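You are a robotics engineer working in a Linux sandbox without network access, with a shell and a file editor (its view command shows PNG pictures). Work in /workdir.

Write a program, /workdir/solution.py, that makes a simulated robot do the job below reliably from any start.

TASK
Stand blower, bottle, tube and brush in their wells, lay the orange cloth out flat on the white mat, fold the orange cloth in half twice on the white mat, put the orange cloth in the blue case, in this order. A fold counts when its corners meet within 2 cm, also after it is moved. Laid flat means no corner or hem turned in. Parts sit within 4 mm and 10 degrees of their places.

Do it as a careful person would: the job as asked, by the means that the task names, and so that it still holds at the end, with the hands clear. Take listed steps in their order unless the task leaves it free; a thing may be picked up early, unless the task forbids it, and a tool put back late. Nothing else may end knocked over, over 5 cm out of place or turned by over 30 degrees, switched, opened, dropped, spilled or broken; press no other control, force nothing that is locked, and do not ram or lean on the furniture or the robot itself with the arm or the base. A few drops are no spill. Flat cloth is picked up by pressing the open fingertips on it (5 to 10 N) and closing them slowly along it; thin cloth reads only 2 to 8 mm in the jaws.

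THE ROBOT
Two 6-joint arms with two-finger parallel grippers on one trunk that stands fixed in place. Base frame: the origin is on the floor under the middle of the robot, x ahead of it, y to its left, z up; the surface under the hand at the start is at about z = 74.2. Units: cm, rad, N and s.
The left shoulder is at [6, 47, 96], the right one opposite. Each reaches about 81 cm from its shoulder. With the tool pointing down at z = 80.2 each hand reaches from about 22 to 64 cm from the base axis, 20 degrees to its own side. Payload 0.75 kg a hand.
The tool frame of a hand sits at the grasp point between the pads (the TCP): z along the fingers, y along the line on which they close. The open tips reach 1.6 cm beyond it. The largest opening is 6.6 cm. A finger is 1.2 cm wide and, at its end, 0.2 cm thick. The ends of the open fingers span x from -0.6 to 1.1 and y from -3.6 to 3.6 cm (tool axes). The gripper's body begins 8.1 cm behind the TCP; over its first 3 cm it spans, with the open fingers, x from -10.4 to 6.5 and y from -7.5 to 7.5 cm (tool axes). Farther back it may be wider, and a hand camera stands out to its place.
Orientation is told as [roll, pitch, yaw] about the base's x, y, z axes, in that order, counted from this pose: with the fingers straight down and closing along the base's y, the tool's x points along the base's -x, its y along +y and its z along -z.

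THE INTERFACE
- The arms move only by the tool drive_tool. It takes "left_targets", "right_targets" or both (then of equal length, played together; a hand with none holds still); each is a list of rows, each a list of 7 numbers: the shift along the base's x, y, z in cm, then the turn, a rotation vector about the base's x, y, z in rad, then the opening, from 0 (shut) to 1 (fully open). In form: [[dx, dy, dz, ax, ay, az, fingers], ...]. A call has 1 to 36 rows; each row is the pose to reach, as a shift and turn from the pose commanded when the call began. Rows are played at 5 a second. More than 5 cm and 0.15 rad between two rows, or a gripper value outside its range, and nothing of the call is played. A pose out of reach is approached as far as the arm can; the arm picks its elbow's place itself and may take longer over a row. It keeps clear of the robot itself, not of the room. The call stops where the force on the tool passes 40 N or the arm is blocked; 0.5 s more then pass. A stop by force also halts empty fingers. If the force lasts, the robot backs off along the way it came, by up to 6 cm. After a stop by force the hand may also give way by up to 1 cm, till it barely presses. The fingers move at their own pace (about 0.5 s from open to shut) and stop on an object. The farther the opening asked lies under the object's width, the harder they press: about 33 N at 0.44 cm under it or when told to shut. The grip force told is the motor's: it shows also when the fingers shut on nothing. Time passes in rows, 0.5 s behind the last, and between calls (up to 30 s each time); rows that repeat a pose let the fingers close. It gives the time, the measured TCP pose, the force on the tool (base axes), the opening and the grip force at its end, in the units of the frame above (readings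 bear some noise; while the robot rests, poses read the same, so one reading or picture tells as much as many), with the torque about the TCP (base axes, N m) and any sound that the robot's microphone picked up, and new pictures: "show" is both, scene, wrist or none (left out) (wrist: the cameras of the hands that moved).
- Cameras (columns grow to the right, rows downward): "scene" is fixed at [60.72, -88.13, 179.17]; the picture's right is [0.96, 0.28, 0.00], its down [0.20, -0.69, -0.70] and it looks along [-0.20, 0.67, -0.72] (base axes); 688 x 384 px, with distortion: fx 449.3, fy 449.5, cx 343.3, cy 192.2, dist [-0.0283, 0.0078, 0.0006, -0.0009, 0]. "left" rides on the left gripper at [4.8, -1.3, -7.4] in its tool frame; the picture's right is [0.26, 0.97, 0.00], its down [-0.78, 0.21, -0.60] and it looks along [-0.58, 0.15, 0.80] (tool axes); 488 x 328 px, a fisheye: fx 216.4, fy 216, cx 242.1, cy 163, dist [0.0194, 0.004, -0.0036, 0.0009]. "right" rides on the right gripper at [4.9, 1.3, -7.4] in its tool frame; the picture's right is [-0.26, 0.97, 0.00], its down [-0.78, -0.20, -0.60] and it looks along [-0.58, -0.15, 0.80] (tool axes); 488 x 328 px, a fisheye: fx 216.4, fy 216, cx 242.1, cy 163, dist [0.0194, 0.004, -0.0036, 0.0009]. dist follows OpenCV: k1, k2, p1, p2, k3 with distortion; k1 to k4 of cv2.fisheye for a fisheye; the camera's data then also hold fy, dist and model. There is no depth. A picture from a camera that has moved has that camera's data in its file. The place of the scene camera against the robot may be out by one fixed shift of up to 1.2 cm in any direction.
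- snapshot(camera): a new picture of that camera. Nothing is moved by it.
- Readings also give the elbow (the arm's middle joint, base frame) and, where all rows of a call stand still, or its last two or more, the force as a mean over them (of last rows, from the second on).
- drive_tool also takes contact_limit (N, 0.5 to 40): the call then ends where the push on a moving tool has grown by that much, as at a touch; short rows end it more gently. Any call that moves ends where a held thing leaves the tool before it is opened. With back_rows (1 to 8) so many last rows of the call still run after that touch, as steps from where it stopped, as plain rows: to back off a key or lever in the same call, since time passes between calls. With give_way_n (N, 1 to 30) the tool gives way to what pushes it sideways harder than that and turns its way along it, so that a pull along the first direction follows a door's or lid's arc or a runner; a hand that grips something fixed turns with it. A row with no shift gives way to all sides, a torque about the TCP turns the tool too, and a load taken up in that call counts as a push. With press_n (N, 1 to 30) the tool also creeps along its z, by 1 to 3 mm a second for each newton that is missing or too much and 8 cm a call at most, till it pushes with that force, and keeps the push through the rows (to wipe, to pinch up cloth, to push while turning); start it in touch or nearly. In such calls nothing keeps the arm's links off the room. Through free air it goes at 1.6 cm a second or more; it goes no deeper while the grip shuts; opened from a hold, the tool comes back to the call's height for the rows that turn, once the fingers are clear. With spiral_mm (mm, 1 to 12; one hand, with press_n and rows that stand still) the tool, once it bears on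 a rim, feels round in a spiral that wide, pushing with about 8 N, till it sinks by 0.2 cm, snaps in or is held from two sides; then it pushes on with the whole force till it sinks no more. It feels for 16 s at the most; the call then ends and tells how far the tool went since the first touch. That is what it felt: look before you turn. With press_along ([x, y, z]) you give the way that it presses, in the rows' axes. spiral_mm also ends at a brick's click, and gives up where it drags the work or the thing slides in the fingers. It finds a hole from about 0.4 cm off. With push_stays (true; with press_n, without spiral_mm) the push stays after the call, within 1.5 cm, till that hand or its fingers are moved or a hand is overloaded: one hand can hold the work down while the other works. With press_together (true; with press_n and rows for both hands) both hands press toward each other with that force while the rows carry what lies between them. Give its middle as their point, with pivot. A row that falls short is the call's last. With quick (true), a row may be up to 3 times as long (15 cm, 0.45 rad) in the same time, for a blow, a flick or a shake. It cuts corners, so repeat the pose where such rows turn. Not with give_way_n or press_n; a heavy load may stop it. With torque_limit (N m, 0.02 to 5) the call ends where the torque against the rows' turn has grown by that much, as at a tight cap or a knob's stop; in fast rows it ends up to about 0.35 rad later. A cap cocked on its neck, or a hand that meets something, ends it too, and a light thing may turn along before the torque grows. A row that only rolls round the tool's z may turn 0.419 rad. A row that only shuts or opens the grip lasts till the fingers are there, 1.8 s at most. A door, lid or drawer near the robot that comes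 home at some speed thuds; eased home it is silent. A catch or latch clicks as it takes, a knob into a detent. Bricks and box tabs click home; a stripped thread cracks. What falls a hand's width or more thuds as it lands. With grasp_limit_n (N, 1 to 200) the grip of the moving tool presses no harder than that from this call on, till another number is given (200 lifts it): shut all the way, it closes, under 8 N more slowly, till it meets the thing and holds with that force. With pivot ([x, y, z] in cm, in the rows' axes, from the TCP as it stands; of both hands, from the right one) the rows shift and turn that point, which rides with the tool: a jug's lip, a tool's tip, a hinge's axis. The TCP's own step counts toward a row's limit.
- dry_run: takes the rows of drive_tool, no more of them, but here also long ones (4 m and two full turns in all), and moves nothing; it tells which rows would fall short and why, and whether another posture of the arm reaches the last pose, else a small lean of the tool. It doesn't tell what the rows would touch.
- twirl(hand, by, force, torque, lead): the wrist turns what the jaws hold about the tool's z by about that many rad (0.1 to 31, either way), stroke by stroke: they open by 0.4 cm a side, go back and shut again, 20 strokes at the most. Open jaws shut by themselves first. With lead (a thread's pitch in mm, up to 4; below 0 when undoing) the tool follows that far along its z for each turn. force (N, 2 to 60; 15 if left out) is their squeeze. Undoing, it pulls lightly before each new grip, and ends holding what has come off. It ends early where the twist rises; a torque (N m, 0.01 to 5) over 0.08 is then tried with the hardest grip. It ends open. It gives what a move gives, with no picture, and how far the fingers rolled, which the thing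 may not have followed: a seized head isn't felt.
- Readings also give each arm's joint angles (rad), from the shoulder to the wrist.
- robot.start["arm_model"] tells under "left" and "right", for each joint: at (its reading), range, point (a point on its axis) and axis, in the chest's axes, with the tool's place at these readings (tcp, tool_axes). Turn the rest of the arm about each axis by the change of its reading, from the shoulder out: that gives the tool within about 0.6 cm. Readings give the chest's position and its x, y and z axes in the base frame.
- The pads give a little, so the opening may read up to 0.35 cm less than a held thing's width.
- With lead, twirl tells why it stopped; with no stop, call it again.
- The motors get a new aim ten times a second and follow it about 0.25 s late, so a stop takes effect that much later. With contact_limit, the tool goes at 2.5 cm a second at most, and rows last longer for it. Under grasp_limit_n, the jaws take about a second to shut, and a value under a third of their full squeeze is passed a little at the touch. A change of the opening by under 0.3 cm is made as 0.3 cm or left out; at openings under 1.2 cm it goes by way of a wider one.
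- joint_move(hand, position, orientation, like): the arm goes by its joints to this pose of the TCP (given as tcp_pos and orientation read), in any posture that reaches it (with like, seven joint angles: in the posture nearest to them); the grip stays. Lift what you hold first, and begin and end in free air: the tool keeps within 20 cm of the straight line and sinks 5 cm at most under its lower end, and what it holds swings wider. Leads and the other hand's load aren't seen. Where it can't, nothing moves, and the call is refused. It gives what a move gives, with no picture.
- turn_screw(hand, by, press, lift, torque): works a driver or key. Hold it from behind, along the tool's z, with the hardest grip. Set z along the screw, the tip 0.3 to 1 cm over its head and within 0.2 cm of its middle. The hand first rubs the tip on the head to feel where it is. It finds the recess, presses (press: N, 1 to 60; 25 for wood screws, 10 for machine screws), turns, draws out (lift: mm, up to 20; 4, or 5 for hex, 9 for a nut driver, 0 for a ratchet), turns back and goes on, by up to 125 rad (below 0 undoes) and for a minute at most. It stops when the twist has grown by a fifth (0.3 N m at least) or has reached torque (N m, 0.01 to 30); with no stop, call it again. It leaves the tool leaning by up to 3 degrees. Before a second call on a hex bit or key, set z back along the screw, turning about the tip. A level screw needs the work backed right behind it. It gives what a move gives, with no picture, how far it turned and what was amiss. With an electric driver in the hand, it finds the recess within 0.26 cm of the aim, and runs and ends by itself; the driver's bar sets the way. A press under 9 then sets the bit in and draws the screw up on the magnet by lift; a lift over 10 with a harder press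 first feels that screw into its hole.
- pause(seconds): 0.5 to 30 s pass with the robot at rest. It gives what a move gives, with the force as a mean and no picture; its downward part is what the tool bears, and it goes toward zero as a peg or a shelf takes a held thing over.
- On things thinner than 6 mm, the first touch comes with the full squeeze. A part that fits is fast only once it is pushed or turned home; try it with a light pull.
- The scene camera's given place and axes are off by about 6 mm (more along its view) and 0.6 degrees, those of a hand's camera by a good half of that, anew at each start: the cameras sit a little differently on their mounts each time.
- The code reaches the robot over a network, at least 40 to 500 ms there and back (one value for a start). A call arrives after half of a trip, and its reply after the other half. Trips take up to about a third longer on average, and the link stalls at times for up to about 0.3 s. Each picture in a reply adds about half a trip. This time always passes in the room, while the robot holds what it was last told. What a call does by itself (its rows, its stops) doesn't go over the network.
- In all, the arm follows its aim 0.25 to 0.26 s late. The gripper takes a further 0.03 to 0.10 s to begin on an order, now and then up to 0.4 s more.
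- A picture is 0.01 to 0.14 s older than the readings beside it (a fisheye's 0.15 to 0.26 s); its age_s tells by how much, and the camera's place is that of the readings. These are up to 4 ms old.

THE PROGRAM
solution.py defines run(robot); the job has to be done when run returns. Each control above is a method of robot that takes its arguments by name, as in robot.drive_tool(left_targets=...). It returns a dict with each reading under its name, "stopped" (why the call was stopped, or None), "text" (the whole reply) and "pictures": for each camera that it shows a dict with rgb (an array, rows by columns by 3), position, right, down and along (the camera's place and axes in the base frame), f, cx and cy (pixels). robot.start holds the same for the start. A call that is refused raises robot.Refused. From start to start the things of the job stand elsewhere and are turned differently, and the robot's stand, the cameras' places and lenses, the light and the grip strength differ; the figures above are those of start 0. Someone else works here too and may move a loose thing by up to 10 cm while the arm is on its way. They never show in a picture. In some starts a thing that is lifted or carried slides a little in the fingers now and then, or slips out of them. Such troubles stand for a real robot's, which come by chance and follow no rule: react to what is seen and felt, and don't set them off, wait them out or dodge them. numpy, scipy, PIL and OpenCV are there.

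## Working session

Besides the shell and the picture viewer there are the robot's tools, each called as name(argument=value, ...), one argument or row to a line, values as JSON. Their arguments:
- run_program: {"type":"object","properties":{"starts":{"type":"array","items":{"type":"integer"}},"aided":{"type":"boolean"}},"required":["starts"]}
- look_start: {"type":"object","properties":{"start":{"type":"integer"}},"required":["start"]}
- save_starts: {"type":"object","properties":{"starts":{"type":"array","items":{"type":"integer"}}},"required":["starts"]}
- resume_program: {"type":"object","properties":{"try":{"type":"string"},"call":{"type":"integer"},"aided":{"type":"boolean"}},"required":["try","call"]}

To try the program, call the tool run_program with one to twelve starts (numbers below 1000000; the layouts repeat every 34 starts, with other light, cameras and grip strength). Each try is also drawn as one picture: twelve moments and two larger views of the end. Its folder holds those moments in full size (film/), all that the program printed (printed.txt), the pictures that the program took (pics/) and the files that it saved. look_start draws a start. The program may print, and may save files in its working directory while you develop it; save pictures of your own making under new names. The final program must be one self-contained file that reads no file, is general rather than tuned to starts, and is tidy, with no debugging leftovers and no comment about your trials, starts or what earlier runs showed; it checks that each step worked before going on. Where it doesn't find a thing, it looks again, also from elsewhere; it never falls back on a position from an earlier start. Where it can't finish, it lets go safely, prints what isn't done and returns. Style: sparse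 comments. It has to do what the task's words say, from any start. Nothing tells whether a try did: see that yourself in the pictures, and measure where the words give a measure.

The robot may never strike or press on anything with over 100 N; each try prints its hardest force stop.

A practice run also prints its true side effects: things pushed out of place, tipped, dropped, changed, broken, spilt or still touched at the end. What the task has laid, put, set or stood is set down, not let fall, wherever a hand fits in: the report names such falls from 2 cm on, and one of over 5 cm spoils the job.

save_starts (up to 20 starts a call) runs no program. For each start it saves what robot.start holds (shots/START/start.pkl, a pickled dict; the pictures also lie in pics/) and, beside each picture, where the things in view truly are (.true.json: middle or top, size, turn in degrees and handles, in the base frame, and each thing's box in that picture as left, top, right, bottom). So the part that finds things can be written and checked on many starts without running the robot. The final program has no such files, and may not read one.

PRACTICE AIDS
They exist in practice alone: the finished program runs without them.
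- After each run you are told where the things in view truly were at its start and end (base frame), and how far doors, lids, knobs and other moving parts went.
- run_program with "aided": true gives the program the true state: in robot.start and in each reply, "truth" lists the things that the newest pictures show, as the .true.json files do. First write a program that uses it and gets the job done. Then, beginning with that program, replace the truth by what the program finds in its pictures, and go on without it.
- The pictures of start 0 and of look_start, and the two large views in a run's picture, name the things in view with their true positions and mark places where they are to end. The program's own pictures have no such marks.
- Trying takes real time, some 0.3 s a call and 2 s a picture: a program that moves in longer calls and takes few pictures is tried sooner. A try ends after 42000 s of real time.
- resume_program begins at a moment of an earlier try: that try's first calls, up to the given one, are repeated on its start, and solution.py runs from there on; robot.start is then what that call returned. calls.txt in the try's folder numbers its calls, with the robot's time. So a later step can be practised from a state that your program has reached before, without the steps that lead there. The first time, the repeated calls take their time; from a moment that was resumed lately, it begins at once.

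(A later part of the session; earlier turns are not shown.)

View /workdir/v/a.png

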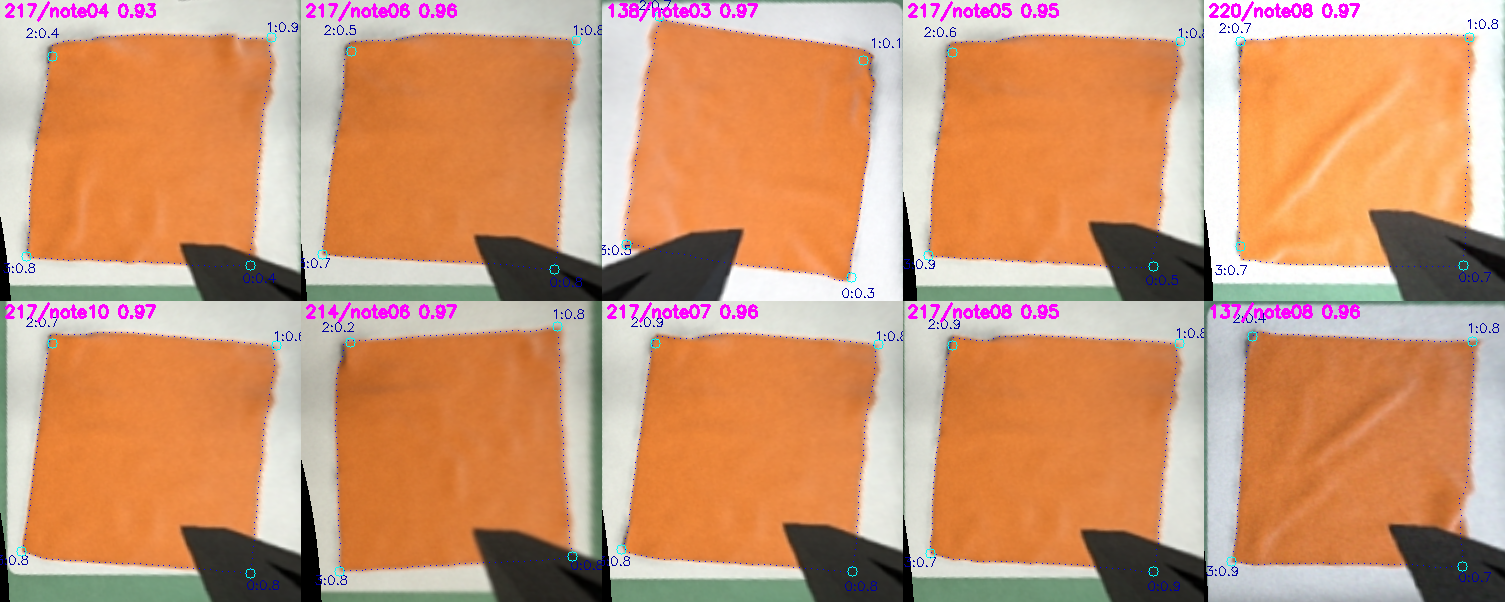

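```bash
cd /workdir && cp -r src src_bak28 && cat > /tmp/e.py <<'E'
import sys; sys.path.insert(0,'/workdir')
from ed import *
sub('e_outline','''    def sides(self):
''','''    def tip_width(self, corner):
        """How wide the cloth is just behind this corner's tip, in the nearest picture that shows it."""
        grid, way = Grid(corner, 3, 0.1), unit(corner - self.centre)[:2]
        tops = [grid.draw(view, view.colours(), MAT_Z + 0.1) for view in sorted(self.views, key=lambda view: norm(view.p - corner))]
        cloth = grid.xy[is_orange(min(tops, key=lambda top: np.isnan(top[15:-15, 15:-15]).any()))]
        reach = cloth @ way
        return np.ptp(cross(way, cloth[reach > reach.max() - 0.5])) if len(cloth) else 0.0

    def bluntness(self):
        """How much of each corner's tip is missing, as where it is turned in."""
        corners = self.corners()
        return np.maximum(-self.depth(corners), [self.tip_width(corner) / 2 - 0.35 for corner in corners])

    def sides(self):
''')
sub('h_job','outline.depth(outline.corners()).min() > -1.2 * BLUNT','outline.bluntness().max() < 1.2 * BLUNT')
sub('f_cloth','''log("  blunt", -outline.depth(corners))''','''log("  blunt", outline.bluntness())''')
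sub('f_cloth','outline.depth(corners).min() < -BLUNT','outline.bluntness().max() > BLUNT')
sub('f_cloth','''        for index, (arm, corner) in enumerate(zip((self.right, self.right, self.left, self.left), corners)):
            depth = outline.depth(corner)[0]
            if self.rises[index] > (2, 2, 1)[earlier] * CURL[index] or depth < -BLUNT:
                self.iron(arm, corner, unit(corner - outline.centre), np.clip(0.2 - 2 * depth, 2.2, 5), 5)
''','''        for index, (arm, corner, blunt) in enumerate(zip((self.right, self.right, self.left, self.left), corners, outline.bluntness())):
            if self.rises[index] > (2, 2, 1)[earlier] * CURL[index] or blunt > BLUNT:
                self.iron(arm, corner, unit(corner - outline.centre), np.clip(0.2 + 2 * blunt, 2.2, 5), 5)
''')
E
python3 /tmp/e.py && cat src/[a-y]_*.py dev.py > lib.py && cat > t66.py <<'E'
from t60 import *
B=[]
for f in sorted(glob.glob('flats/*.pkl')):
    n=load(f); o=Outline(n['views'],n['centre']); b=o.bluntness(); B.append(b.max())
    if b.max()>.7: print(f,b,-o.depth(o.corners()))
print(len(B),np.sum(np.array(B)>.75),np.sum(np.array(B)>.9))
n=load('flats/291_start269_524'); d=n['d']
for m in (442,455,485,504,524):
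    vs=[fit(n['mat'],view(f'{d}/pics/{m:03d}_left')),fit(n['mat'],view(f'{d}/pics/{m+1:03d}_right'))]; R=[]
    for s in itertools.product((-.5,0,.5),(-.5,0,.5)):
        o=Outline([vs[0].placed(vs[0].p+(*s,0),vs[0].R),vs[1]],n['centre']); R.append((o.bluntness()[1],-o.depth(o.corners())[1]))
    print(m,'new/old min',np.min(R,0),'max',np.max(R,0))
rows=pickle.load(open('r2.pkl','rb')); R=[]
for f in sorted({r[7] for r in rows}):
    n=load('runs/'+f); o=Outline(n['views'],n['centre']); b=o.bluntness()
    R+=[(b[r[8]],r[3],r[4],r[5]) for r in rows if r[7]==f]
R=np.array(R); print(len(R),(R[:,:2]>.75).sum(0),(R[:,:2]>.9).sum(0)); print(R[(R[:,0]>.75)&(R[:,1]<.75)])
E
python3 t66.py
```

```text
flats/285_start213_566.pkl [0.6  0.85 0.4  0.32] [0.6  0.76 0.4  0.24]
flats/285_start223_602.pkl [1.17 0.39 0.57 0.32] [1.06 0.3  0.54 0.28]
flats/286_start246_1352.pkl [0.25 1.21 0.25 0.49] [0.01 1.2  0.18 0.49]
flats/290_start246_2102.pkl [0.76 0.36 0.53 0.46] [0.76 0.36 0.5  0.36]
flats/291_start269_524.pkl [0.43 1.17 0.51 0.25] [0.35 1.04 0.51 0.17]
flats/291_start271_696.pkl [0.7  0.22 0.31 0.29] [0.7  0.2  0.31 0.17]
flats/291_start272_1193.pkl [0.39 0.32 0.39 1.03] [0.22 0.3  0.32 0.79]
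71 6 4
442 new/old min [1.03 0.63] max [1.14 0.99]
455 new/old min [0.99 0.64] max [1.14 1.1 ]
485 new/old min [0.69 0.69] max [0.91 0.91]
504 new/old min [0.65 0.65] max [1.09 1.09]
524 new/old min [1.1  0.84] max [1.3 1.3]
440 [32 18] [12  9]
[[0.89 0.71 0.79 1.7 ]
 [0.89 0.71 0.75 1.7 ]
 [0.89 0.7  0.81 1.7 ]
 [0.89 0.59 0.57 1.6 ]
 [0.82 0.61 0.61 1.6 ]
 [0.82 0.64 0.63 1.5 ]
 [0.82 0.59 0.57 1.6 ]
 [0.82 0.63 0.69 1.7 ]
 [0.78 0.6  0.43 1.3 ]
 [0.92 0.71 0.41 1.3 ]
 [0.92 0.65 0.5  1.3 ]
 [0.89 0.71 0.47 1.3 ]
 [0.92 0.74 0.55 1.3 ]
 [0.82 0.61 0.45 1.1 ]]
```

```bash
cd /workdir && python3 - <<'E'
from ed import *
sub('h_job','outline.bluntness().max() < 1.2 * BLUNT','outline.bluntness().max() <= BLUNT')
E
./build.sh && python3 chk.py; diff final_291.py solution.py; cp solution.py final_292.py; df -h /workdir | tail -1
```

```text
unused defs []
unused names []
unread attrs set()
['import contextlib', 'import copy', 'import itertools', 'import cv2', 'import numpy as np', 'from scipy import ndimage, optimize', 'from scipy.spatial.transform import Rotation']
['return np.concatenate([(rgb - level) / (3 * level + 12), 0.08 * np.log(np.clip(level, 32, 130))], -1)', 'brighter = np.log(inner.mean(-1) / outer.mean(-1)) * np.where(colours == BLACK, -1, 1)[:, None]', 'score = np.exp(np.log(scores).mean(0))', 'print(f"Stopped: {trouble}. Not done: {\'; \'.join(job.undone()) or \'nothing\'}.")', 'print(f"The hands could not be cleared: {further}.")']
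13 # the table's bounds, from the middle of the mat
14 # the front edge of the plate that carries the arms
101 # each colour as it is lit plainly, with a sheen, and in shade
319 # joint zeros, base shift, base tilt, link lengths, camera shift, camera turn, tool shift
344 # -- model
477 # the camera's given place is finer than the joint readings
490 # -- calibration
535 # -- motion
621 # a joint that has not moved has only taken up play
1026 # -- looking
1123 # -- planning
1201 # -- holding
1315 # -- the wells
1369 # -- fallen items
1428 # -- the whole way of an item
1486 # after no, one and two folds: least and most area, shortest and longest sides, deepest dent at the corners
1870 # a swing that throws the hanging cloth out behind the hands: how far they are short of their goal, and how high
1873 # how high a corner of the flat cloth may seem to stand, and how far it may fall short
1875 # corners that stay higher than this would get tucked in by a fold, or gape
1924 # how often a nearly flat cloth has been laid again without being turned
1925 # the middle of the line by which it was last hung, and how often
1926 # since then, how often each side was smoothed, the cloth squared up, and its corners uncurled
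2154 # the swing opens what is turned in at the far end, but not along the sides
2191 # what the jaws read on two layers of cloth, and after how many bad grips the half is made anew
2245 # a shallow descent drags the hems, so that no corner gets tucked under
155
1598a1599,1611
>     def tip_width(self, corner):
>         """How wide the cloth is just behind this corner's tip, in the nearest picture that shows it."""
>         grid, way = Grid(corner, 3, 0.1), unit(corner - self.centre)[:2]
>         tops = [grid.draw(view, view.colours(), MAT_Z + 0.1) for view in sorted(self.views, key=lambda view: norm(view.p - corner))]
>         cloth = grid.xy[is_orange(min(tops, key=lambda top: np.isnan(top[15:-15, 15:-15]).any()))]
>         reach = cloth @ way
>         return np.ptp(cross(way, cloth[reach > reach.max() - 0.5])) if len(cloth) else 0.0
> 
>     def bluntness(self):
>         """How much of each corner's tip is missing, as where it is turned in."""
>         corners = self.corners()
>         return np.maximum(-self.depth(corners), [self.tip_width(corner) / 2 - 0.35 for corner in corners])
> 
2092c2105
<         return np.any(self.rises > CURL) or outline.depth(corners).min() < -BLUNT
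---
>         return np.any(self.rises > CURL) or outline.bluntness().max() > BLUNT
2122,2125c2135,2137
<         for index, (arm, corner) in enumerate(zip((self.right, self.right, self.left, self.left), corners)):
<             depth = outline.depth(corner)[0]
<             if self.rises[index] > (2, 2, 1)[earlier] * CURL[index] or depth < -BLUNT:
<                 self.iron(arm, corner, unit(corner - outline.centre), np.clip(0.2 - 2 * depth, 2.2, 5), 5)
---
>         for index, (arm, corner, blunt) in enumerate(zip((self.right, self.right, self.left, self.left), corners, outline.bluntness())):
>             if self.rises[index] > (2, 2, 1)[earlier] * CURL[index] or blunt > BLUNT:
>                 self.iron(arm, corner, unit(corner - outline.centre), np.clip(0.2 + 2 * blunt, 2.2, 5), 5)
2483c2495
<                 if outline.is_folded(0) and np.all(self.rises < STANDING) and outline.depth(outline.corners()).min() > -1.2 * BLUNT:
---
>                 if outline.is_folded(0) and np.all(self.rises < STANDING) and outline.bluntness().max() <= BLUNT:
/dev/vda        252G   20G   62G  24% /
```

run_program(
  starts=[269,274,275,276,277,278,279,280,281,282,283,284],
)

```text
start 269: the program ran to its end; ended at 1399 s after 800 calls; force stops 0; side effects: none; picture: runs/292_start269/film.png
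truly, at the start (base frame, cm): black air blower middle [50.7, 31.8, 79.4], turned 7.0 degrees; white spray bottle middle [54.6, 53.8, 79.1], turned -2.0 degrees; yellow swab tube middle [59.7, 26.1, 78.2], turned 82.0 degrees; red keyboard brush middle [71.0, 20.2, 78.6], turned -90.0 degrees; orange cloth middle [35.1, 38.5, 76.4], its own corners [[30.6, 36.7, 74.1], [35.1, 29.3, 74.1], [28.9, 36.7, 77.5], [41.8, 48.0, 74.2]], 19% lying open; white mat top [48.5, 1.0, 74.2], turned -90.0 degrees; blue case top [42.0, -32.5, 74.4], turned -90.0 degrees
truly, at the end (base frame, cm): black air blower middle [56.8, -24.5, 79.8], turned -62.0 degrees; white spray bottle middle [56.7, -30.8, 79.5], turned 72.0 degrees; yellow swab tube middle [56.6, -36.1, 78.6], turned 47.0 degrees; red keyboard brush middle [56.7, -41.1, 79.0], turned -122.0 degrees; orange cloth middle [42.7, -31.8, 74.8], its own corners [[36.5, -24.9, 75.3], [37.2, -23.7, 74.5], [37.2, -23.3, 74.6], [36.4, -24.3, 75.1]], 27% lying open; white mat top [48.5, 1.0, 74.2], turned -90.0 degrees; blue case top [42.0, -32.5, 74.4], turned -90.0 degrees; blue case middle [45.3, -32.5, 75.5], turned -90.0 degrees

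start 274: the program ran to its end; ended at 1076 s after 523 calls; force stops 0; side effects: none; picture: runs/292_start274/film.png
truly, at the start (base frame, cm): black air blower middle [49.0, 38.4, 79.4], turned 19.0 degrees; white spray bottle middle [58.1, 30.5, 79.1], turned -9.0 degrees; yellow swab tube middle [67.8, 41.5, 78.2], turned 89.0 degrees; red keyboard brush middle [53.5, 25.6, 78.6], turned -78.0 degrees; orange cloth middle [36.6, 37.8, 76.1], its own corners [[31.3, 38.4, 74.1], [38.5, 34.3, 74.1], [30.5, 37.4, 77.1], [36.3, 51.3, 74.2]], 24% lying open; white mat top [48.5, 1.0, 74.2], turned -90.0 degrees; blue case top [42.0, -32.5, 74.4], turned -90.0 degrees; blue case middle [45.2, -32.5, 75.5], turned -90.0 degrees
truly, at the end (base frame, cm): black air blower middle [56.7, -24.6, 79.8], turned -64.0 degrees; white spray bottle middle [56.7, -30.8, 79.5], turned -83.0 degrees; yellow swab tube middle [56.6, -36.3, 78.6], turned 46.0 degrees; red keyboard brush middle [56.7, -41.1, 79.0], turned -97.0 degrees; orange cloth middle [41.8, -33.6, 74.9], its own corners [[35.6, -26.3, 74.5], [35.5, -26.6, 74.6], [35.6, -25.3, 74.6], [35.7, -25.9, 74.9]], 26% lying open; white mat top [48.5, 1.0, 74.2], turned -90.0 degrees; blue case top [42.0, -32.5, 74.4], turned -90.0 degrees; blue case middle [45.2, -32.5, 75.5], turned -90.0 degrees

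start 275: the program ran to its end; ended at 1196 s after 668 calls; force stops 0; side effects: none; picture: runs/292_start275/film.png
truly, at the start (base frame, cm): black air blower middle [65.7, 27.0, 79.4], turned -166.0 degrees; white spray bottle middle [56.9, 35.1, 79.1], turned 154.0 degrees; yellow swab tube middle [44.6, 55.5, 78.2], turned 93.0 degrees; red keyboard brush middle [54.5, 29.1, 78.6], turned -87.0 degrees; orange cloth middle [31.4, 35.8, 75.7], its own corners [[27.6, 35.3, 74.1], [34.2, 29.2, 74.1], [34.2, 30.2, 76.7], [34.9, 48.3, 74.2]], 24% lying open; white mat top [43.5, 6.0, 74.2], turned -90.0 degrees; blue case top [37.0, -27.5, 74.4], turned -90.0 degrees; blue case middle [40.3, -27.5, 75.5], turned -90.0 degrees
truly, at the end (base frame, cm): black air blower middle [51.8, -19.4, 79.8], turned 43.0 degrees; white spray bottle middle [51.7, -25.8, 79.5], turned 100.0 degrees; yellow swab tube middle [51.6, -31.3, 78.6], turned 29.0 degrees; red keyboard brush middle [51.7, -36.1, 79.0], turned -138.0 degrees; orange cloth middle [37.4, -27.6, 74.9], its own corners [[31.9, -19.5, 74.8], [31.4, -19.7, 75.1], [31.3, -19.7, 75.2], [32.2, -19.9, 74.6]], 26% lying open; white mat top [43.5, 6.0, 74.2], turned -90.0 degrees; blue case top [37.0, -27.5, 74.4], turned -90.0 degrees; blue case middle [40.2, -27.5, 75.5], turned -90.0 degrees; silver upright middle [33.5, -75.0, 77.0], turned -90.0 degrees

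start 276: the program ran to its end; ended at 1274 s after 684 calls; force stops 0; side effects: none; picture: runs/292_start276/film.png
truly, at the start (base frame, cm): black air blower middle [58.8, 35.6, 79.4], turned 15.0 degrees; white spray bottle middle [49.9, 33.5, 79.1], turned 9.0 degrees; yellow swab tube middle [44.8, 40.1, 78.2], turned -30.0 degrees; red keyboard brush middle [44.7, 31.4, 78.6], turned -119.0 degrees; orange cloth middle [32.2, 38.5, 76.4], its own corners [[27.3, 38.0, 74.1], [32.6, 30.0, 74.1], [26.3, 38.6, 79.2], [36.7, 52.0, 74.1]], 22% lying open; white mat top [43.5, 6.0, 74.2], turned -90.0 degrees; blue case top [37.0, -27.5, 74.4], turned -90.0 degrees; blue case middle [40.2, -27.5, 75.5], turned -90.0 degrees
truly, at the end (base frame, cm): black air blower middle [51.7, -19.5, 79.8], turned -45.0 degrees; white spray bottle middle [51.7, -25.8, 79.5], turned -65.0 degrees; yellow swab tube middle [51.7, -31.2, 78.6], turned -81.0 degrees; red keyboard brush middle [51.8, -36.3, 79.0], turned -151.0 degrees; orange cloth middle [37.3, -27.4, 74.8], its own corners [[31.4, -19.9, 74.7], [31.0, -19.7, 74.8], [30.9, -20.0, 75.7], [31.5, -19.9, 74.5]], 26% lying open; white mat top [43.5, 6.0, 74.2], turned -90.0 degrees; blue case top [37.0, -27.5, 74.4], turned -90.0 degrees; blue case middle [40.3, -27.5, 75.5], turned -90.0 degrees; silver upright middle [33.5, -75.0, 77.0], turned -90.0 degrees

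start 277: the program ran to its end; ended at 844 s after 479 calls; force stops 0; side effects: none; picture: runs/292_start277/film.png
truly, at the start (base frame, cm): black air blower middle [55.2, 43.6, 79.4], turned 135.0 degrees; white spray bottle middle [69.9, 26.8, 79.1], turned -60.0 degrees; yellow swab tube middle [57.9, 32.6, 78.2], turned -130.0 degrees; red keyboard brush middle [50.6, 28.3, 78.6], turned -66.0 degrees; orange cloth middle [39.5, 38.6, 76.0], its own corners [[35.8, 38.1, 74.1], [41.4, 30.2, 74.1], [33.8, 33.8, 79.6], [42.9, 53.9, 74.3]], 21% lying open; white mat top [48.5, 1.0, 74.2], turned -90.0 degrees; blue case top [42.0, -32.5, 74.4], turned -90.0 degrees; blue case middle [45.2, -32.5, 75.5], turned -90.0 degrees
truly, at the end (base frame, cm): black air blower middle [56.7, -24.7, 79.8], turned 43.0 degrees; white spray bottle middle [56.7, -30.8, 79.5], turned -116.0 degrees; yellow swab tube middle [56.7, -36.2, 78.6], turned -172.0 degrees; red keyboard brush middle [56.7, -41.2, 79.0], turned -80.0 degrees; orange cloth middle [42.5, -32.8, 74.8], its own corners [[36.4, -25.1, 74.8], [36.6, -25.2, 74.5], [36.7, -24.9, 75.2], [36.8, -24.7, 74.8]], 26% lying open; white mat top [48.5, 1.0, 74.2], turned -90.0 degrees; blue case top [42.0, -32.5, 74.4], turned -90.0 degrees; blue case middle [45.2, -32.5, 75.5], turned -90.0 degrees

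start 278: the program ran to its end; ended at 1109 s after 549 calls; force stops 0; side effects: none; picture: runs/292_start278/film.png
truly, at the start (base frame, cm): black air blower middle [63.5, 34.0, 79.4], turned -30.0 degrees; white spray bottle middle [49.1, 32.0, 79.1], turned -36.0 degrees; yellow swab tube middle [64.6, 25.9, 78.2], turned -49.0 degrees; red keyboard brush middle [57.1, 25.7, 78.6], turned -119.0 degrees; orange cloth middle [35.4, 34.2, 76.2], its own corners [[31.5, 34.1, 74.1], [36.0, 26.4, 74.1], [29.7, 33.0, 76.8], [44.0, 45.1, 74.1]], 21% lying open; white mat top [48.5, 1.0, 74.2], turned -90.0 degrees; blue case top [42.0, -32.5, 74.4], turned -90.0 degrees; blue case middle [45.2, -32.5, 75.5], turned -90.0 degrees
truly, at the end (base frame, cm): black air blower middle [56.5, -24.5, 79.8], turned -92.0 degrees; white spray bottle middle [56.7, -30.6, 79.5], turned -88.0 degrees; yellow swab tube middle [56.5, -36.2, 78.6], turned -15.0 degrees; red keyboard brush middle [56.7, -41.2, 79.0], turned -145.0 degrees; orange cloth middle [42.7, -32.0, 74.8], its own corners [[37.9, -23.5, 74.8], [37.6, -23.9, 74.8], [37.6, -23.1, 75.1], [37.1, -24.4, 75.2]], 27% lying open; white mat top [48.5, 1.0, 74.2], turned -90.0 degrees; blue case top [42.0, -32.5, 74.4], turned -90.0 degrees; blue case middle [45.2, -32.5, 75.5], turned -90.0 degrees

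start 279: the program ran to its end; ended at 931 s after 546 calls; force stops 0; side effects: none; picture: runs/292_start279/film.png
truly, at the start (base frame, cm): black air blower middle [64.9, 31.4, 79.4], turned 55.0 degrees; white spray bottle middle [53.2, 41.0, 79.1], turned -81.0 degrees; yellow swab tube middle [52.4, 34.7, 78.2], turned 155.0 degrees; red keyboard brush middle [63.9, 23.5, 78.6], turned -105.0 degrees; orange cloth middle [36.8, 34.0, 76.3], its own corners [[33.2, 31.9, 74.1], [42.0, 28.0, 74.1], [33.8, 29.3, 75.8], [34.7, 48.0, 74.1]], 20% lying open; white mat top [48.5, 1.0, 74.2], turned -90.0 degrees; blue case top [42.0, -32.5, 74.4], turned -90.0 degrees; blue case middle [45.3, -32.5, 75.5], turned -90.0 degrees
truly, at the end (base frame, cm): black air blower middle [56.6, -24.4, 79.8], turned 0.0 degrees; white spray bottle middle [56.5, -30.8, 79.5], turned -93.0 degrees; yellow swab tube middle [56.7, -36.3, 78.6], turned 110.0 degrees; red keyboard brush middle [56.6, -41.2, 79.0], turned -123.0 degrees; orange cloth middle [41.9, -32.5, 74.8], its own corners [[36.1, -25.0, 74.5], [35.8, -25.0, 74.8], [35.0, -24.9, 74.9], [34.8, -25.7, 75.3]], 27% lying open; white mat top [48.5, 1.0, 74.2], turned -90.0 degrees; blue case top [42.0, -32.5, 74.4], turned -90.0 degrees; blue case middle [45.2, -32.5, 75.5], turned -90.0 degrees

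start 280: the program ran to its end; ended at 2195 s after 1287 calls; force stops 0; side effects: none; picture: runs/292_start280/film.png
truly, at the start (base frame, cm): black air blower middle [67.6, 28.7, 79.4], turned 131.0 degrees; white spray bottle middle [64.6, 47.8, 79.1], turned -101.0 degrees; yellow swab tube middle [46.2, 27.8, 78.2], turned -69.0 degrees; red keyboard brush middle [51.1, 28.2, 78.6], turned -107.0 degrees; orange cloth middle [33.9, 39.9, 76.3], its own corners [[30.4, 37.3, 74.1], [38.2, 29.9, 74.1], [37.1, 31.6, 80.7], [34.5, 53.1, 74.3]], 24% lying open; white mat top [48.5, 1.0, 74.2], turned -90.0 degrees; blue case top [42.0, -32.5, 74.4], turned -90.0 degrees; blue case middle [45.3, -32.5, 75.5], turned -90.0 degrees
truly, at the end (base frame, cm): black air blower middle [56.7, -24.4, 79.8], turned 65.0 degrees; white spray bottle middle [56.7, -30.7, 79.5], turned -165.0 degrees; yellow swab tube middle [56.9, -36.1, 78.6], turned -110.0 degrees; red keyboard brush middle [57.0, -41.1, 79.0], turned -135.0 degrees; orange cloth middle [42.8, -32.6, 74.9], its own corners [[36.2, -25.0, 75.4], [36.5, -25.3, 75.1], [36.7, -25.2, 74.5], [36.4, -25.4, 75.7]], 26% lying open; white mat top [48.5, 1.0, 74.2], turned -90.0 degrees; blue case top [42.2, -32.6, 74.4], turned -89.0 degrees; blue case middle [45.5, -32.6, 75.5], turned -89.0 degrees

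start 281: the program ran to its end; ended at 1261 s after 611 calls; force stops 0; side effects: none; picture: runs/292_start281/film.png
truly, at the start (base frame, cm): black air blower middle [73.4, 34.9, 79.4], turned -119.0 degrees; white spray bottle middle [65.8, 33.4, 79.1], turned -158.0 degrees; yellow swab tube middle [54.4, 34.2, 78.2], turned 53.0 degrees; red keyboard brush middle [60.9, 26.7, 78.6], turned -108.0 degrees; orange cloth middle [39.5, 37.3, 75.9], its own corners [[36.7, 34.4, 74.1], [45.0, 31.1, 74.1], [37.3, 32.0, 74.7], [36.1, 50.3, 74.2]], 21% lying open; white mat top [53.5, 1.0, 74.2], turned -90.0 degrees; blue case top [47.0, -32.5, 74.4], turned -90.0 degrees; blue case middle [50.2, -32.5, 75.5], turned -90.0 degrees
truly, at the end (base frame, cm): black air blower middle [61.5, -24.6, 79.8], turned 167.0 degrees; white spray bottle middle [61.7, -30.7, 79.5], turned 178.0 degrees; yellow swab tube middle [61.7, -36.1, 78.6], turned 7.0 degrees; red keyboard brush middle [61.7, -41.1, 79.0], turned -126.0 degrees; orange cloth middle [47.1, -33.2, 74.9], its own corners [[41.7, -24.9, 74.9], [41.4, -25.8, 74.5], [41.4, -25.4, 74.7], [41.6, -24.6, 74.7]], 26% lying open; white mat top [53.5, 1.0, 74.2], turned -90.0 degrees; blue case top [47.0, -32.5, 74.4], turned -90.0 degrees; blue case middle [50.2, -32.5, 75.5], turned -90.0 degrees

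start 282: the program ran to its end; ended at 1145 s after 570 calls; force stops 0; side effects: none; picture: runs/292_start282/film.png
truly, at the start (base frame, cm): black air blower middle [55.4, 32.6, 79.4], turned 137.0 degrees; white spray bottle middle [56.9, 50.2, 79.1], turned 174.0 degrees; yellow swab tube middle [59.0, 44.4, 78.2], turned -40.0 degrees; red keyboard brush middle [51.6, 25.9, 78.6], turned -113.0 degrees; orange cloth middle [39.0, 39.9, 76.7], its own corners [[35.0, 37.1, 74.1], [42.5, 32.9, 74.7], [34.0, 35.6, 77.4], [43.4, 51.6, 74.1]], 19% lying open; white mat top [48.5, 1.0, 74.2], turned -90.0 degrees; blue case top [42.0, -32.5, 74.4], turned -90.0 degrees; blue case middle [45.3, -32.5, 75.5], turned -90.0 degrees
truly, at the end (base frame, cm): black air blower middle [56.4, -24.2, 79.8], turned 118.0 degrees; white spray bottle middle [56.8, -30.5, 79.5], turned 161.0 degrees; yellow swab tube middle [56.8, -35.8, 78.6], turned -90.0 degrees; red keyboard brush middle [56.6, -41.0, 79.0], turned -135.0 degrees; orange cloth middle [42.7, -32.1, 74.9], its own corners [[36.7, -24.7, 74.5], [36.3, -25.0, 74.5], [36.3, -23.9, 74.6], [36.3, -24.9, 75.1]], 26% lying open; white mat top [48.5, 1.0, 74.2], turned -90.0 degrees; blue case top [42.0, -32.3, 74.4], turned -90.0 degrees; blue case middle [45.3, -32.3, 75.5], turned -90.0 degrees

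start 283: the program ran to its end; ended at 1288 s after 637 calls; force stops 0; side effects: none; picture: runs/292_start283/film.png
truly, at the start (base frame, cm): black air blower middle [50.8, 37.4, 79.4], turned 82.0 degrees; white spray bottle middle [41.2, 37.7, 79.1], turned -117.0 degrees; yellow swab tube middle [63.8, 16.2, 78.2], turned 152.0 degrees; red keyboard brush middle [37.5, 31.1, 78.6], turned -117.0 degrees; orange cloth middle [25.6, 38.3, 76.0], its own corners [[20.0, 36.7, 74.2], [24.9, 27.9, 74.1], [21.6, 40.1, 76.6], [26.2, 51.6, 74.1]], 22% lying open; white mat top [38.5, 6.0, 74.2], turned -90.0 degrees; blue case top [32.0, -27.5, 74.4], turned -90.0 degrees; blue case middle [35.2, -27.5, 75.5], turned -90.0 degrees
truly, at the end (base frame, cm): black air blower middle [46.6, -19.6, 79.8], turned 3.0 degrees; white spray bottle middle [46.6, -25.7, 79.5], turned 162.0 degrees; yellow swab tube middle [46.5, -31.2, 78.6], turned 81.0 degrees; red keyboard brush middle [46.7, -36.1, 79.0], turned -139.0 degrees; orange cloth middle [32.3, -27.8, 74.8], its own corners [[26.5, -20.2, 74.5], [26.2, -20.1, 75.1], [26.5, -19.5, 75.2], [26.5, -20.3, 75.7]], 26% lying open; white mat top [38.5, 6.0, 74.2], turned -90.0 degrees; blue case top [32.0, -27.5, 74.4], turned -90.0 degrees; blue case middle [35.2, -27.5, 75.5], turned -90.0 degrees; silver upright middle [28.5, -75.0, 77.0], turned -90.0 degrees

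start 284: the program ran to its end; ended at 1794 s after 889 calls; force stops 0; side effects: none; picture: runs/292_start284/film.png
truly, at the start (base frame, cm): black air blower middle [51.0, 37.3, 79.4], turned 84.0 degrees; white spray bottle middle [63.0, 37.8, 79.1], turned 96.0 degrees; yellow swab tube middle [53.8, 46.7, 78.2], turned -18.0 degrees; red keyboard brush middle [41.1, 28.8, 78.6], turned -120.0 degrees; orange cloth middle [24.0, 31.9, 75.9], its own corners [[18.1, 32.1, 74.1], [23.7, 24.7, 74.1], [26.0, 23.4, 75.8], [28.8, 46.3, 74.1]], 26% lying open; white mat top [38.5, 1.0, 74.2], turned -90.0 degrees; blue case top [32.0, -32.5, 74.4], turned -90.0 degrees; blue case middle [35.3, -32.5, 75.5], turned -90.0 degrees
truly, at the end (base frame, cm): black air blower middle [46.7, -24.6, 79.8], turned 1.0 degrees; white spray bottle middle [46.7, -30.7, 79.5], turned 6.0 degrees; yellow swab tube middle [46.7, -36.1, 78.6], turned -74.0 degrees; red keyboard brush middle [46.8, -41.3, 79.0], turned -143.0 degrees; orange cloth middle [32.0, -33.3, 74.9], its own corners [[25.9, -26.4, 74.5], [25.7, -26.3, 74.7], [25.3, -25.1, 74.9], [26.0, -25.8, 75.0]], 26% lying open; white mat top [38.5, 1.0, 74.2], turned -90.0 degrees; blue case top [32.1, -32.6, 74.4], turned -90.0 degrees; blue case middle [35.3, -32.5, 75.5], turned -90.0 degrees
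```

```bash
cd /workdir && cat runs/292_*/printed.txt; cat > t67.py <<'E'
import numpy as np
D={269:([[36.5,-24.9,75.3],[37.2,-23.7,74.5],[37.2,-23.3,74.6],[36.4,-24.3,75.1]],[42,-32.5],[[56.8,-24.5],[56.7,-30.8],[56.6,-36.1],[56.7,-41.1]]),
274:([[35.6,-26.3,74.5],[35.5,-26.6,74.6],[35.6,-25.3,74.6],[35.7,-25.9,74.9]],[42,-32.5],[[56.7,-24.6],[56.7,-30.8],[56.6,-36.3],[56.7,-41.1]]),
275:([[31.9,-19.5,74.8],[31.4,-19.7,75.1],[31.3,-19.7,75.2],[32.2,-19.9,74.6]],[37,-27.5],[[51.8,-19.4],[51.7,-25.8],[51.6,-31.3],[51.7,-36.1]]),
276:([[31.4,-19.9,74.7],[31.0,-19.7,74.8],[30.9,-20.0,75.7],[31.5,-19.9,74.5]],[37,-27.5],[[51.7,-19.5],[51.7,-25.8],[51.7,-31.2],[51.8,-36.3]]),
277:([[36.4,-25.1,74.8],[36.6,-25.2,74.5],[36.7,-24.9,75.2],[36.8,-24.7,74.8]],[42,-32.5],[[56.7,-24.7],[56.7,-30.8],[56.7,-36.2],[56.7,-41.2]]),
278:([[37.9,-23.5,74.8],[37.6,-23.9,74.8],[37.6,-23.1,75.1],[37.1,-24.4,75.2]],[42,-32.5],[[56.5,-24.5],[56.7,-30.6],[56.5,-36.2],[56.7,-41.2]]),
279:([[36.1,-25.0,74.5],[35.8,-25.0,74.8],[35.0,-24.9,74.9],[34.8,-25.7,75.3]],[42,-32.5],[[56.6,-24.4],[56.5,-30.8],[56.7,-36.3],[56.6,-41.2]]),
280:([[36.2,-25.0,75.4],[36.5,-25.3,75.1],[36.7,-25.2,74.5],[36.4,-25.4,75.7]],[42.2,-32.6],[[56.7,-24.4],[56.7,-30.7],[56.9,-36.1],[57.0,-41.1]]),
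281:([[41.7,-24.9,74.9],[41.4,-25.8,74.5],[41.4,-25.4,74.7],[41.6,-24.6,74.7]],[47,-32.5],[[61.5,-24.6],[61.7,-30.7],[61.7,-36.1],[61.7,-41.1]]),
282:([[36.7,-24.7,74.5],[36.3,-25.0,74.5],[36.3,-23.9,74.6],[36.3,-24.9,75.1]],[42,-32.3],[[56.4,-24.2],[56.8,-30.5],[56.8,-35.8],[56.6,-41.0]]),
283:([[26.5,-20.2,74.5],[26.2,-20.1,75.1],[26.5,-19.5,75.2],[26.5,-20.3,75.7]],[32,-27.5],[[46.6,-19.6],[46.6,-25.7],[46.5,-31.2],[46.7,-36.1]]),
284:([[25.9,-26.4,74.5],[25.7,-26.3,74.7],[25.3,-25.1,74.9],[26.0,-25.8,75.0]],[32.1,-32.6],[[46.7,-24.6],[46.7,-30.7],[46.7,-36.1],[46.8,-41.3]])}
W=np.median([np.array(i)-c for _,c,i in D.values()],0); print(W)
for k,(c,case,it) in D.items():
    c=np.array(c); print(k,np.linalg.norm(c[:,None]-c,axis=-1).max().round(2),np.linalg.norm(np.array(it)-case-W,axis=1).round(2))
E
python3 t67.py; (python3 t60.py runs/292_start2[67]* > f1.txt 2>&1 & python3 t60.py runs/292_start28* > f2.txt 2>&1; wait); cat f1.txt f2.txt
cat > t68.py <<'E'
from t60 import *
last={}
for f in sorted(glob.glob('flats/292*.pkl'),key=lambda f:int(f[:-4].split('_')[-1])): last[f.split('_')[1]]=f
ims=[]
for k in sorted(last):
    n=load(last[k]); g=Grid(n['centre'],19,38/360); a,b=[g.draw(v,v.rgb.astype(np.float32),MAT_Z+.1) for v in n['views']]
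    a[:,:180]=b[:,:180]; im=np.nan_to_num(a).clip(0,255).astype(np.uint8)[::-1,::-1].copy(); cv2.putText(im,k,(4,16),0,.55,(0,0,255),2); ims.append(im)
sheet(ims,'v/a.png',4); ims=[]
for d in sorted(glob.glob('runs/292_*')):
    f=max(glob.glob(d+'/pics/*_right.png'),key=lambda f:int(os.path.basename(f).split('_')[0])); im=cv2.imread(f)[:,:,::-1].copy(); cv2.putText(im,d[-3:],(4,20),0,.7,(255,255,0),2); ims.append(im)
sheet(ims,'v/b.png',4,.8)
E
python3 t68.py; cmp solution.py final_292.py && echo same
```

```text
[[14.6   8.  ]
 [14.7   1.75]
 [14.65 -3.7 ]
 [14.7  -8.65]]
269 1.88 [0.2  0.05 0.11 0.05]
274 1.3 [0.14 0.05 0.11 0.05]
275 1.1 [0.22 0.05 0.11 0.05]
276 1.35 [0.1  0.05 0.05 0.18]
277 0.77 [0.22 0.05 0.05 0.05]
278 1.4 [0.1  0.15 0.15 0.05]
279 1.68 [0.1  0.21 0.11 0.11]
280 1.25 [0.22 0.25 0.21 0.18]
281 1.23 [0.14 0.05 0.11 0.05]
282 1.12 [0.22 0.11 0.25 0.11]
283 1.2 [0.1  0.11 0.15 0.05]
284 1.49 [0.   0.18 0.21 0.05]
292_start269 453 847 blunt [0.34 0.38 0.26 0.24] dent [ 0.31  0.24  0.53 -0.02]
292_start269 714 840 blunt [0.24 0.35 0.27 0.19] dent [0.55 0.36 0.21 0.07]
292_start274 420 845 blunt [0.36 0.23 0.23 0.44] dent [0.36 0.72 0.16 0.48]
292_start276 581 843 blunt [0.52 0.22 0.43 0.31] dent [0.64 0.59 0.7  0.59]
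292_start277 384 836 blunt [0.24 0.49 0.41 0.13] dent [0.38 0.48 0.58 0.01]
292_start278 462 841 blunt [0.26 0.43 0.2  0.34] dent [0.08 0.66 0.56 0.3 ]
292_start279 432 850 blunt [0.4  0.51 0.34 0.36] dent [0.44 0.69 0.34 0.17]
292_start280 506 833 blunt [0.69 0.21 0.21 0.46] dent [0.72 0.41 0.09 0.43]
292_start280 1187 851 blunt [0.35 0.14 0.14 0.55] dent [0.05 0.31 0.36 0.61]
292_start281 528 837 blunt [0.34 0.46 0.44 0.25] dent [0.44 0.83 0.84 0.31]
292_start282 474 842 blunt [0.19 0.6  0.35 0.28] dent [0.57 0.28 0.63 0.06]
292_start283 535 839 blunt [0.18 0.55 0.31 0.33] dent [0.37 0.36 0.48 0.55]
292_start284 552 827 blunt [0.23 0.38 0.32 0.38] dent [-0.05  0.42  0.24  0.46]
292_start284 822 845 blunt [0.3  0.45 0.36 0.29] dent [0.52 0.71 0.22 0.39]
same
```

View /workdir/v/a.png

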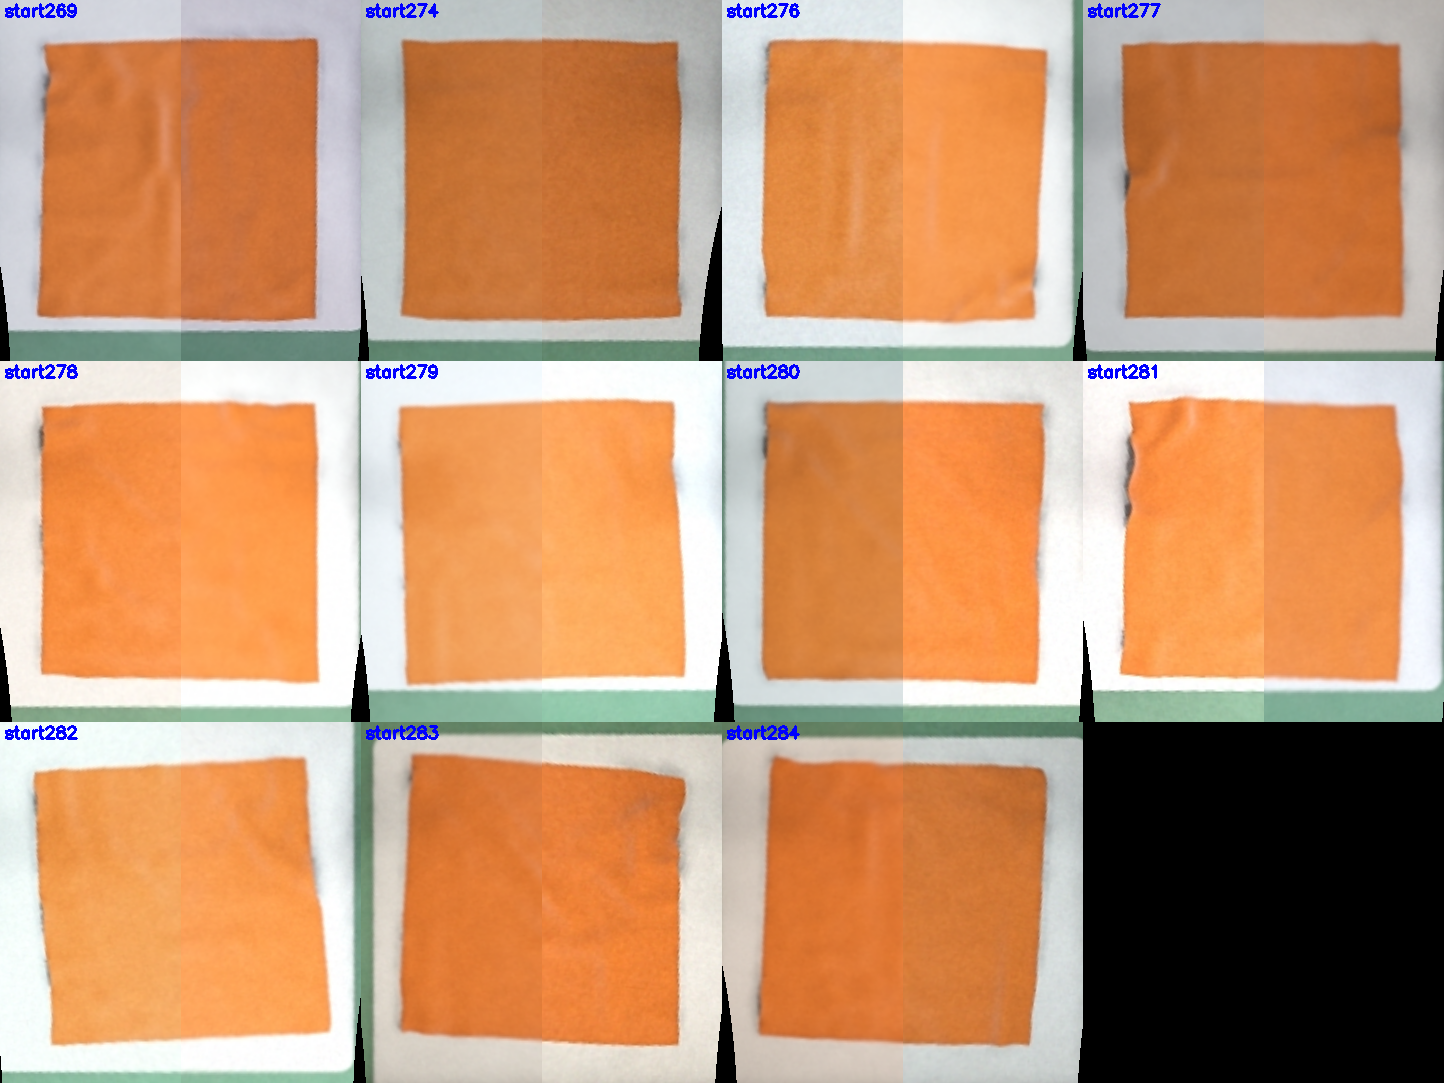

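View /workdir/v/b.png

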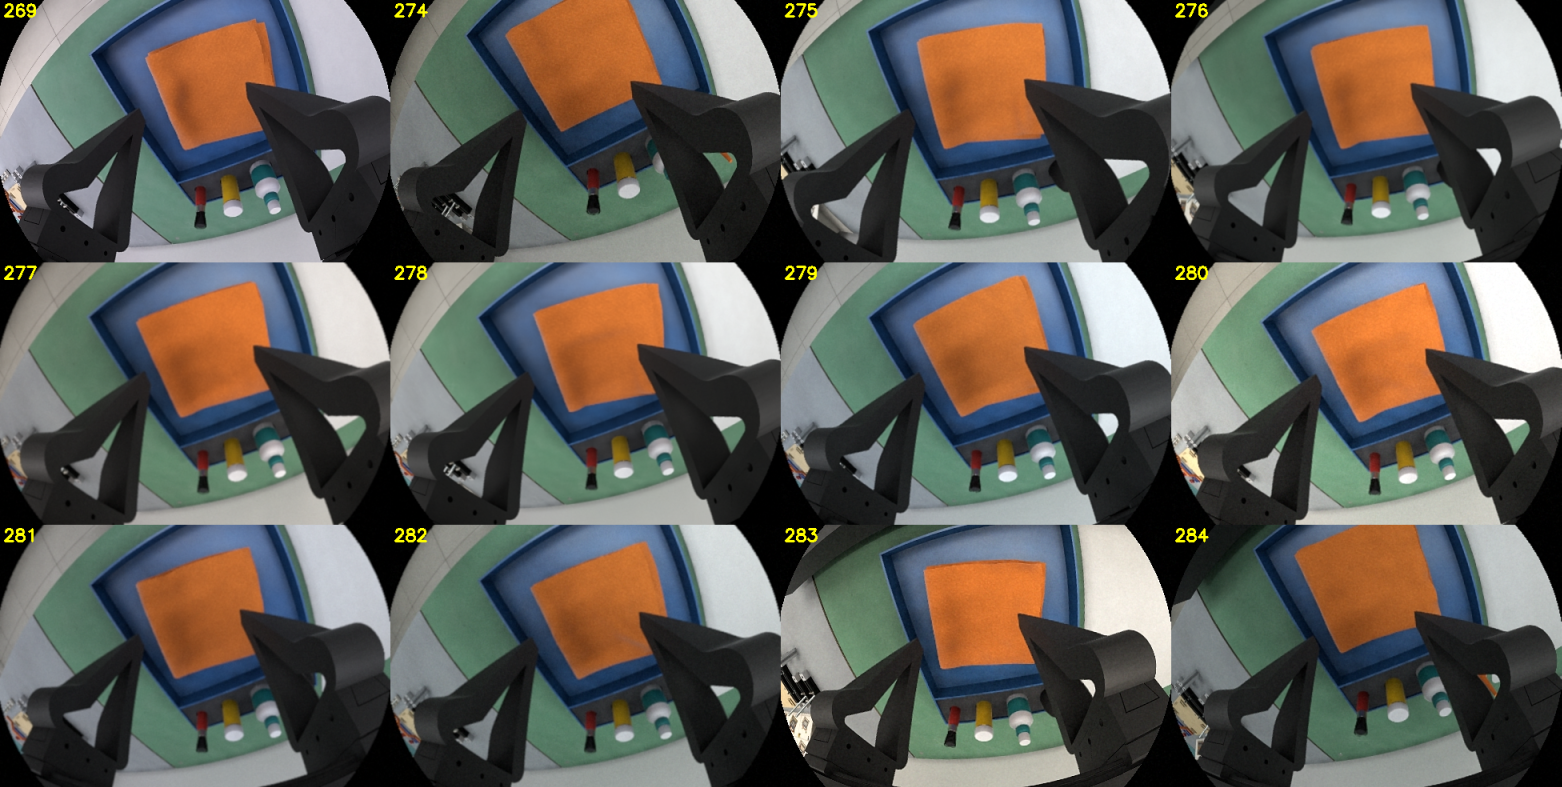

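```bash
cd /workdir && for s in 275 269 280 284; do python3 tops.py runs/292_start$s v/t$s.png; done; python3 - <<'E'
import cv2,numpy as np
I=[cv2.imread(f'/workdir/v/t{s}.png') for s in (269,280,284)]
cv2.imwrite('/workdir/v/b.png',cv2.resize(np.vstack([cv2.copyMakeBorder(i,0,14,0,0,0) for i in I]),None,fx=.8,fy=.8,interpolation=cv2.INTER_AREA))
E
```

```text
(no output)
```

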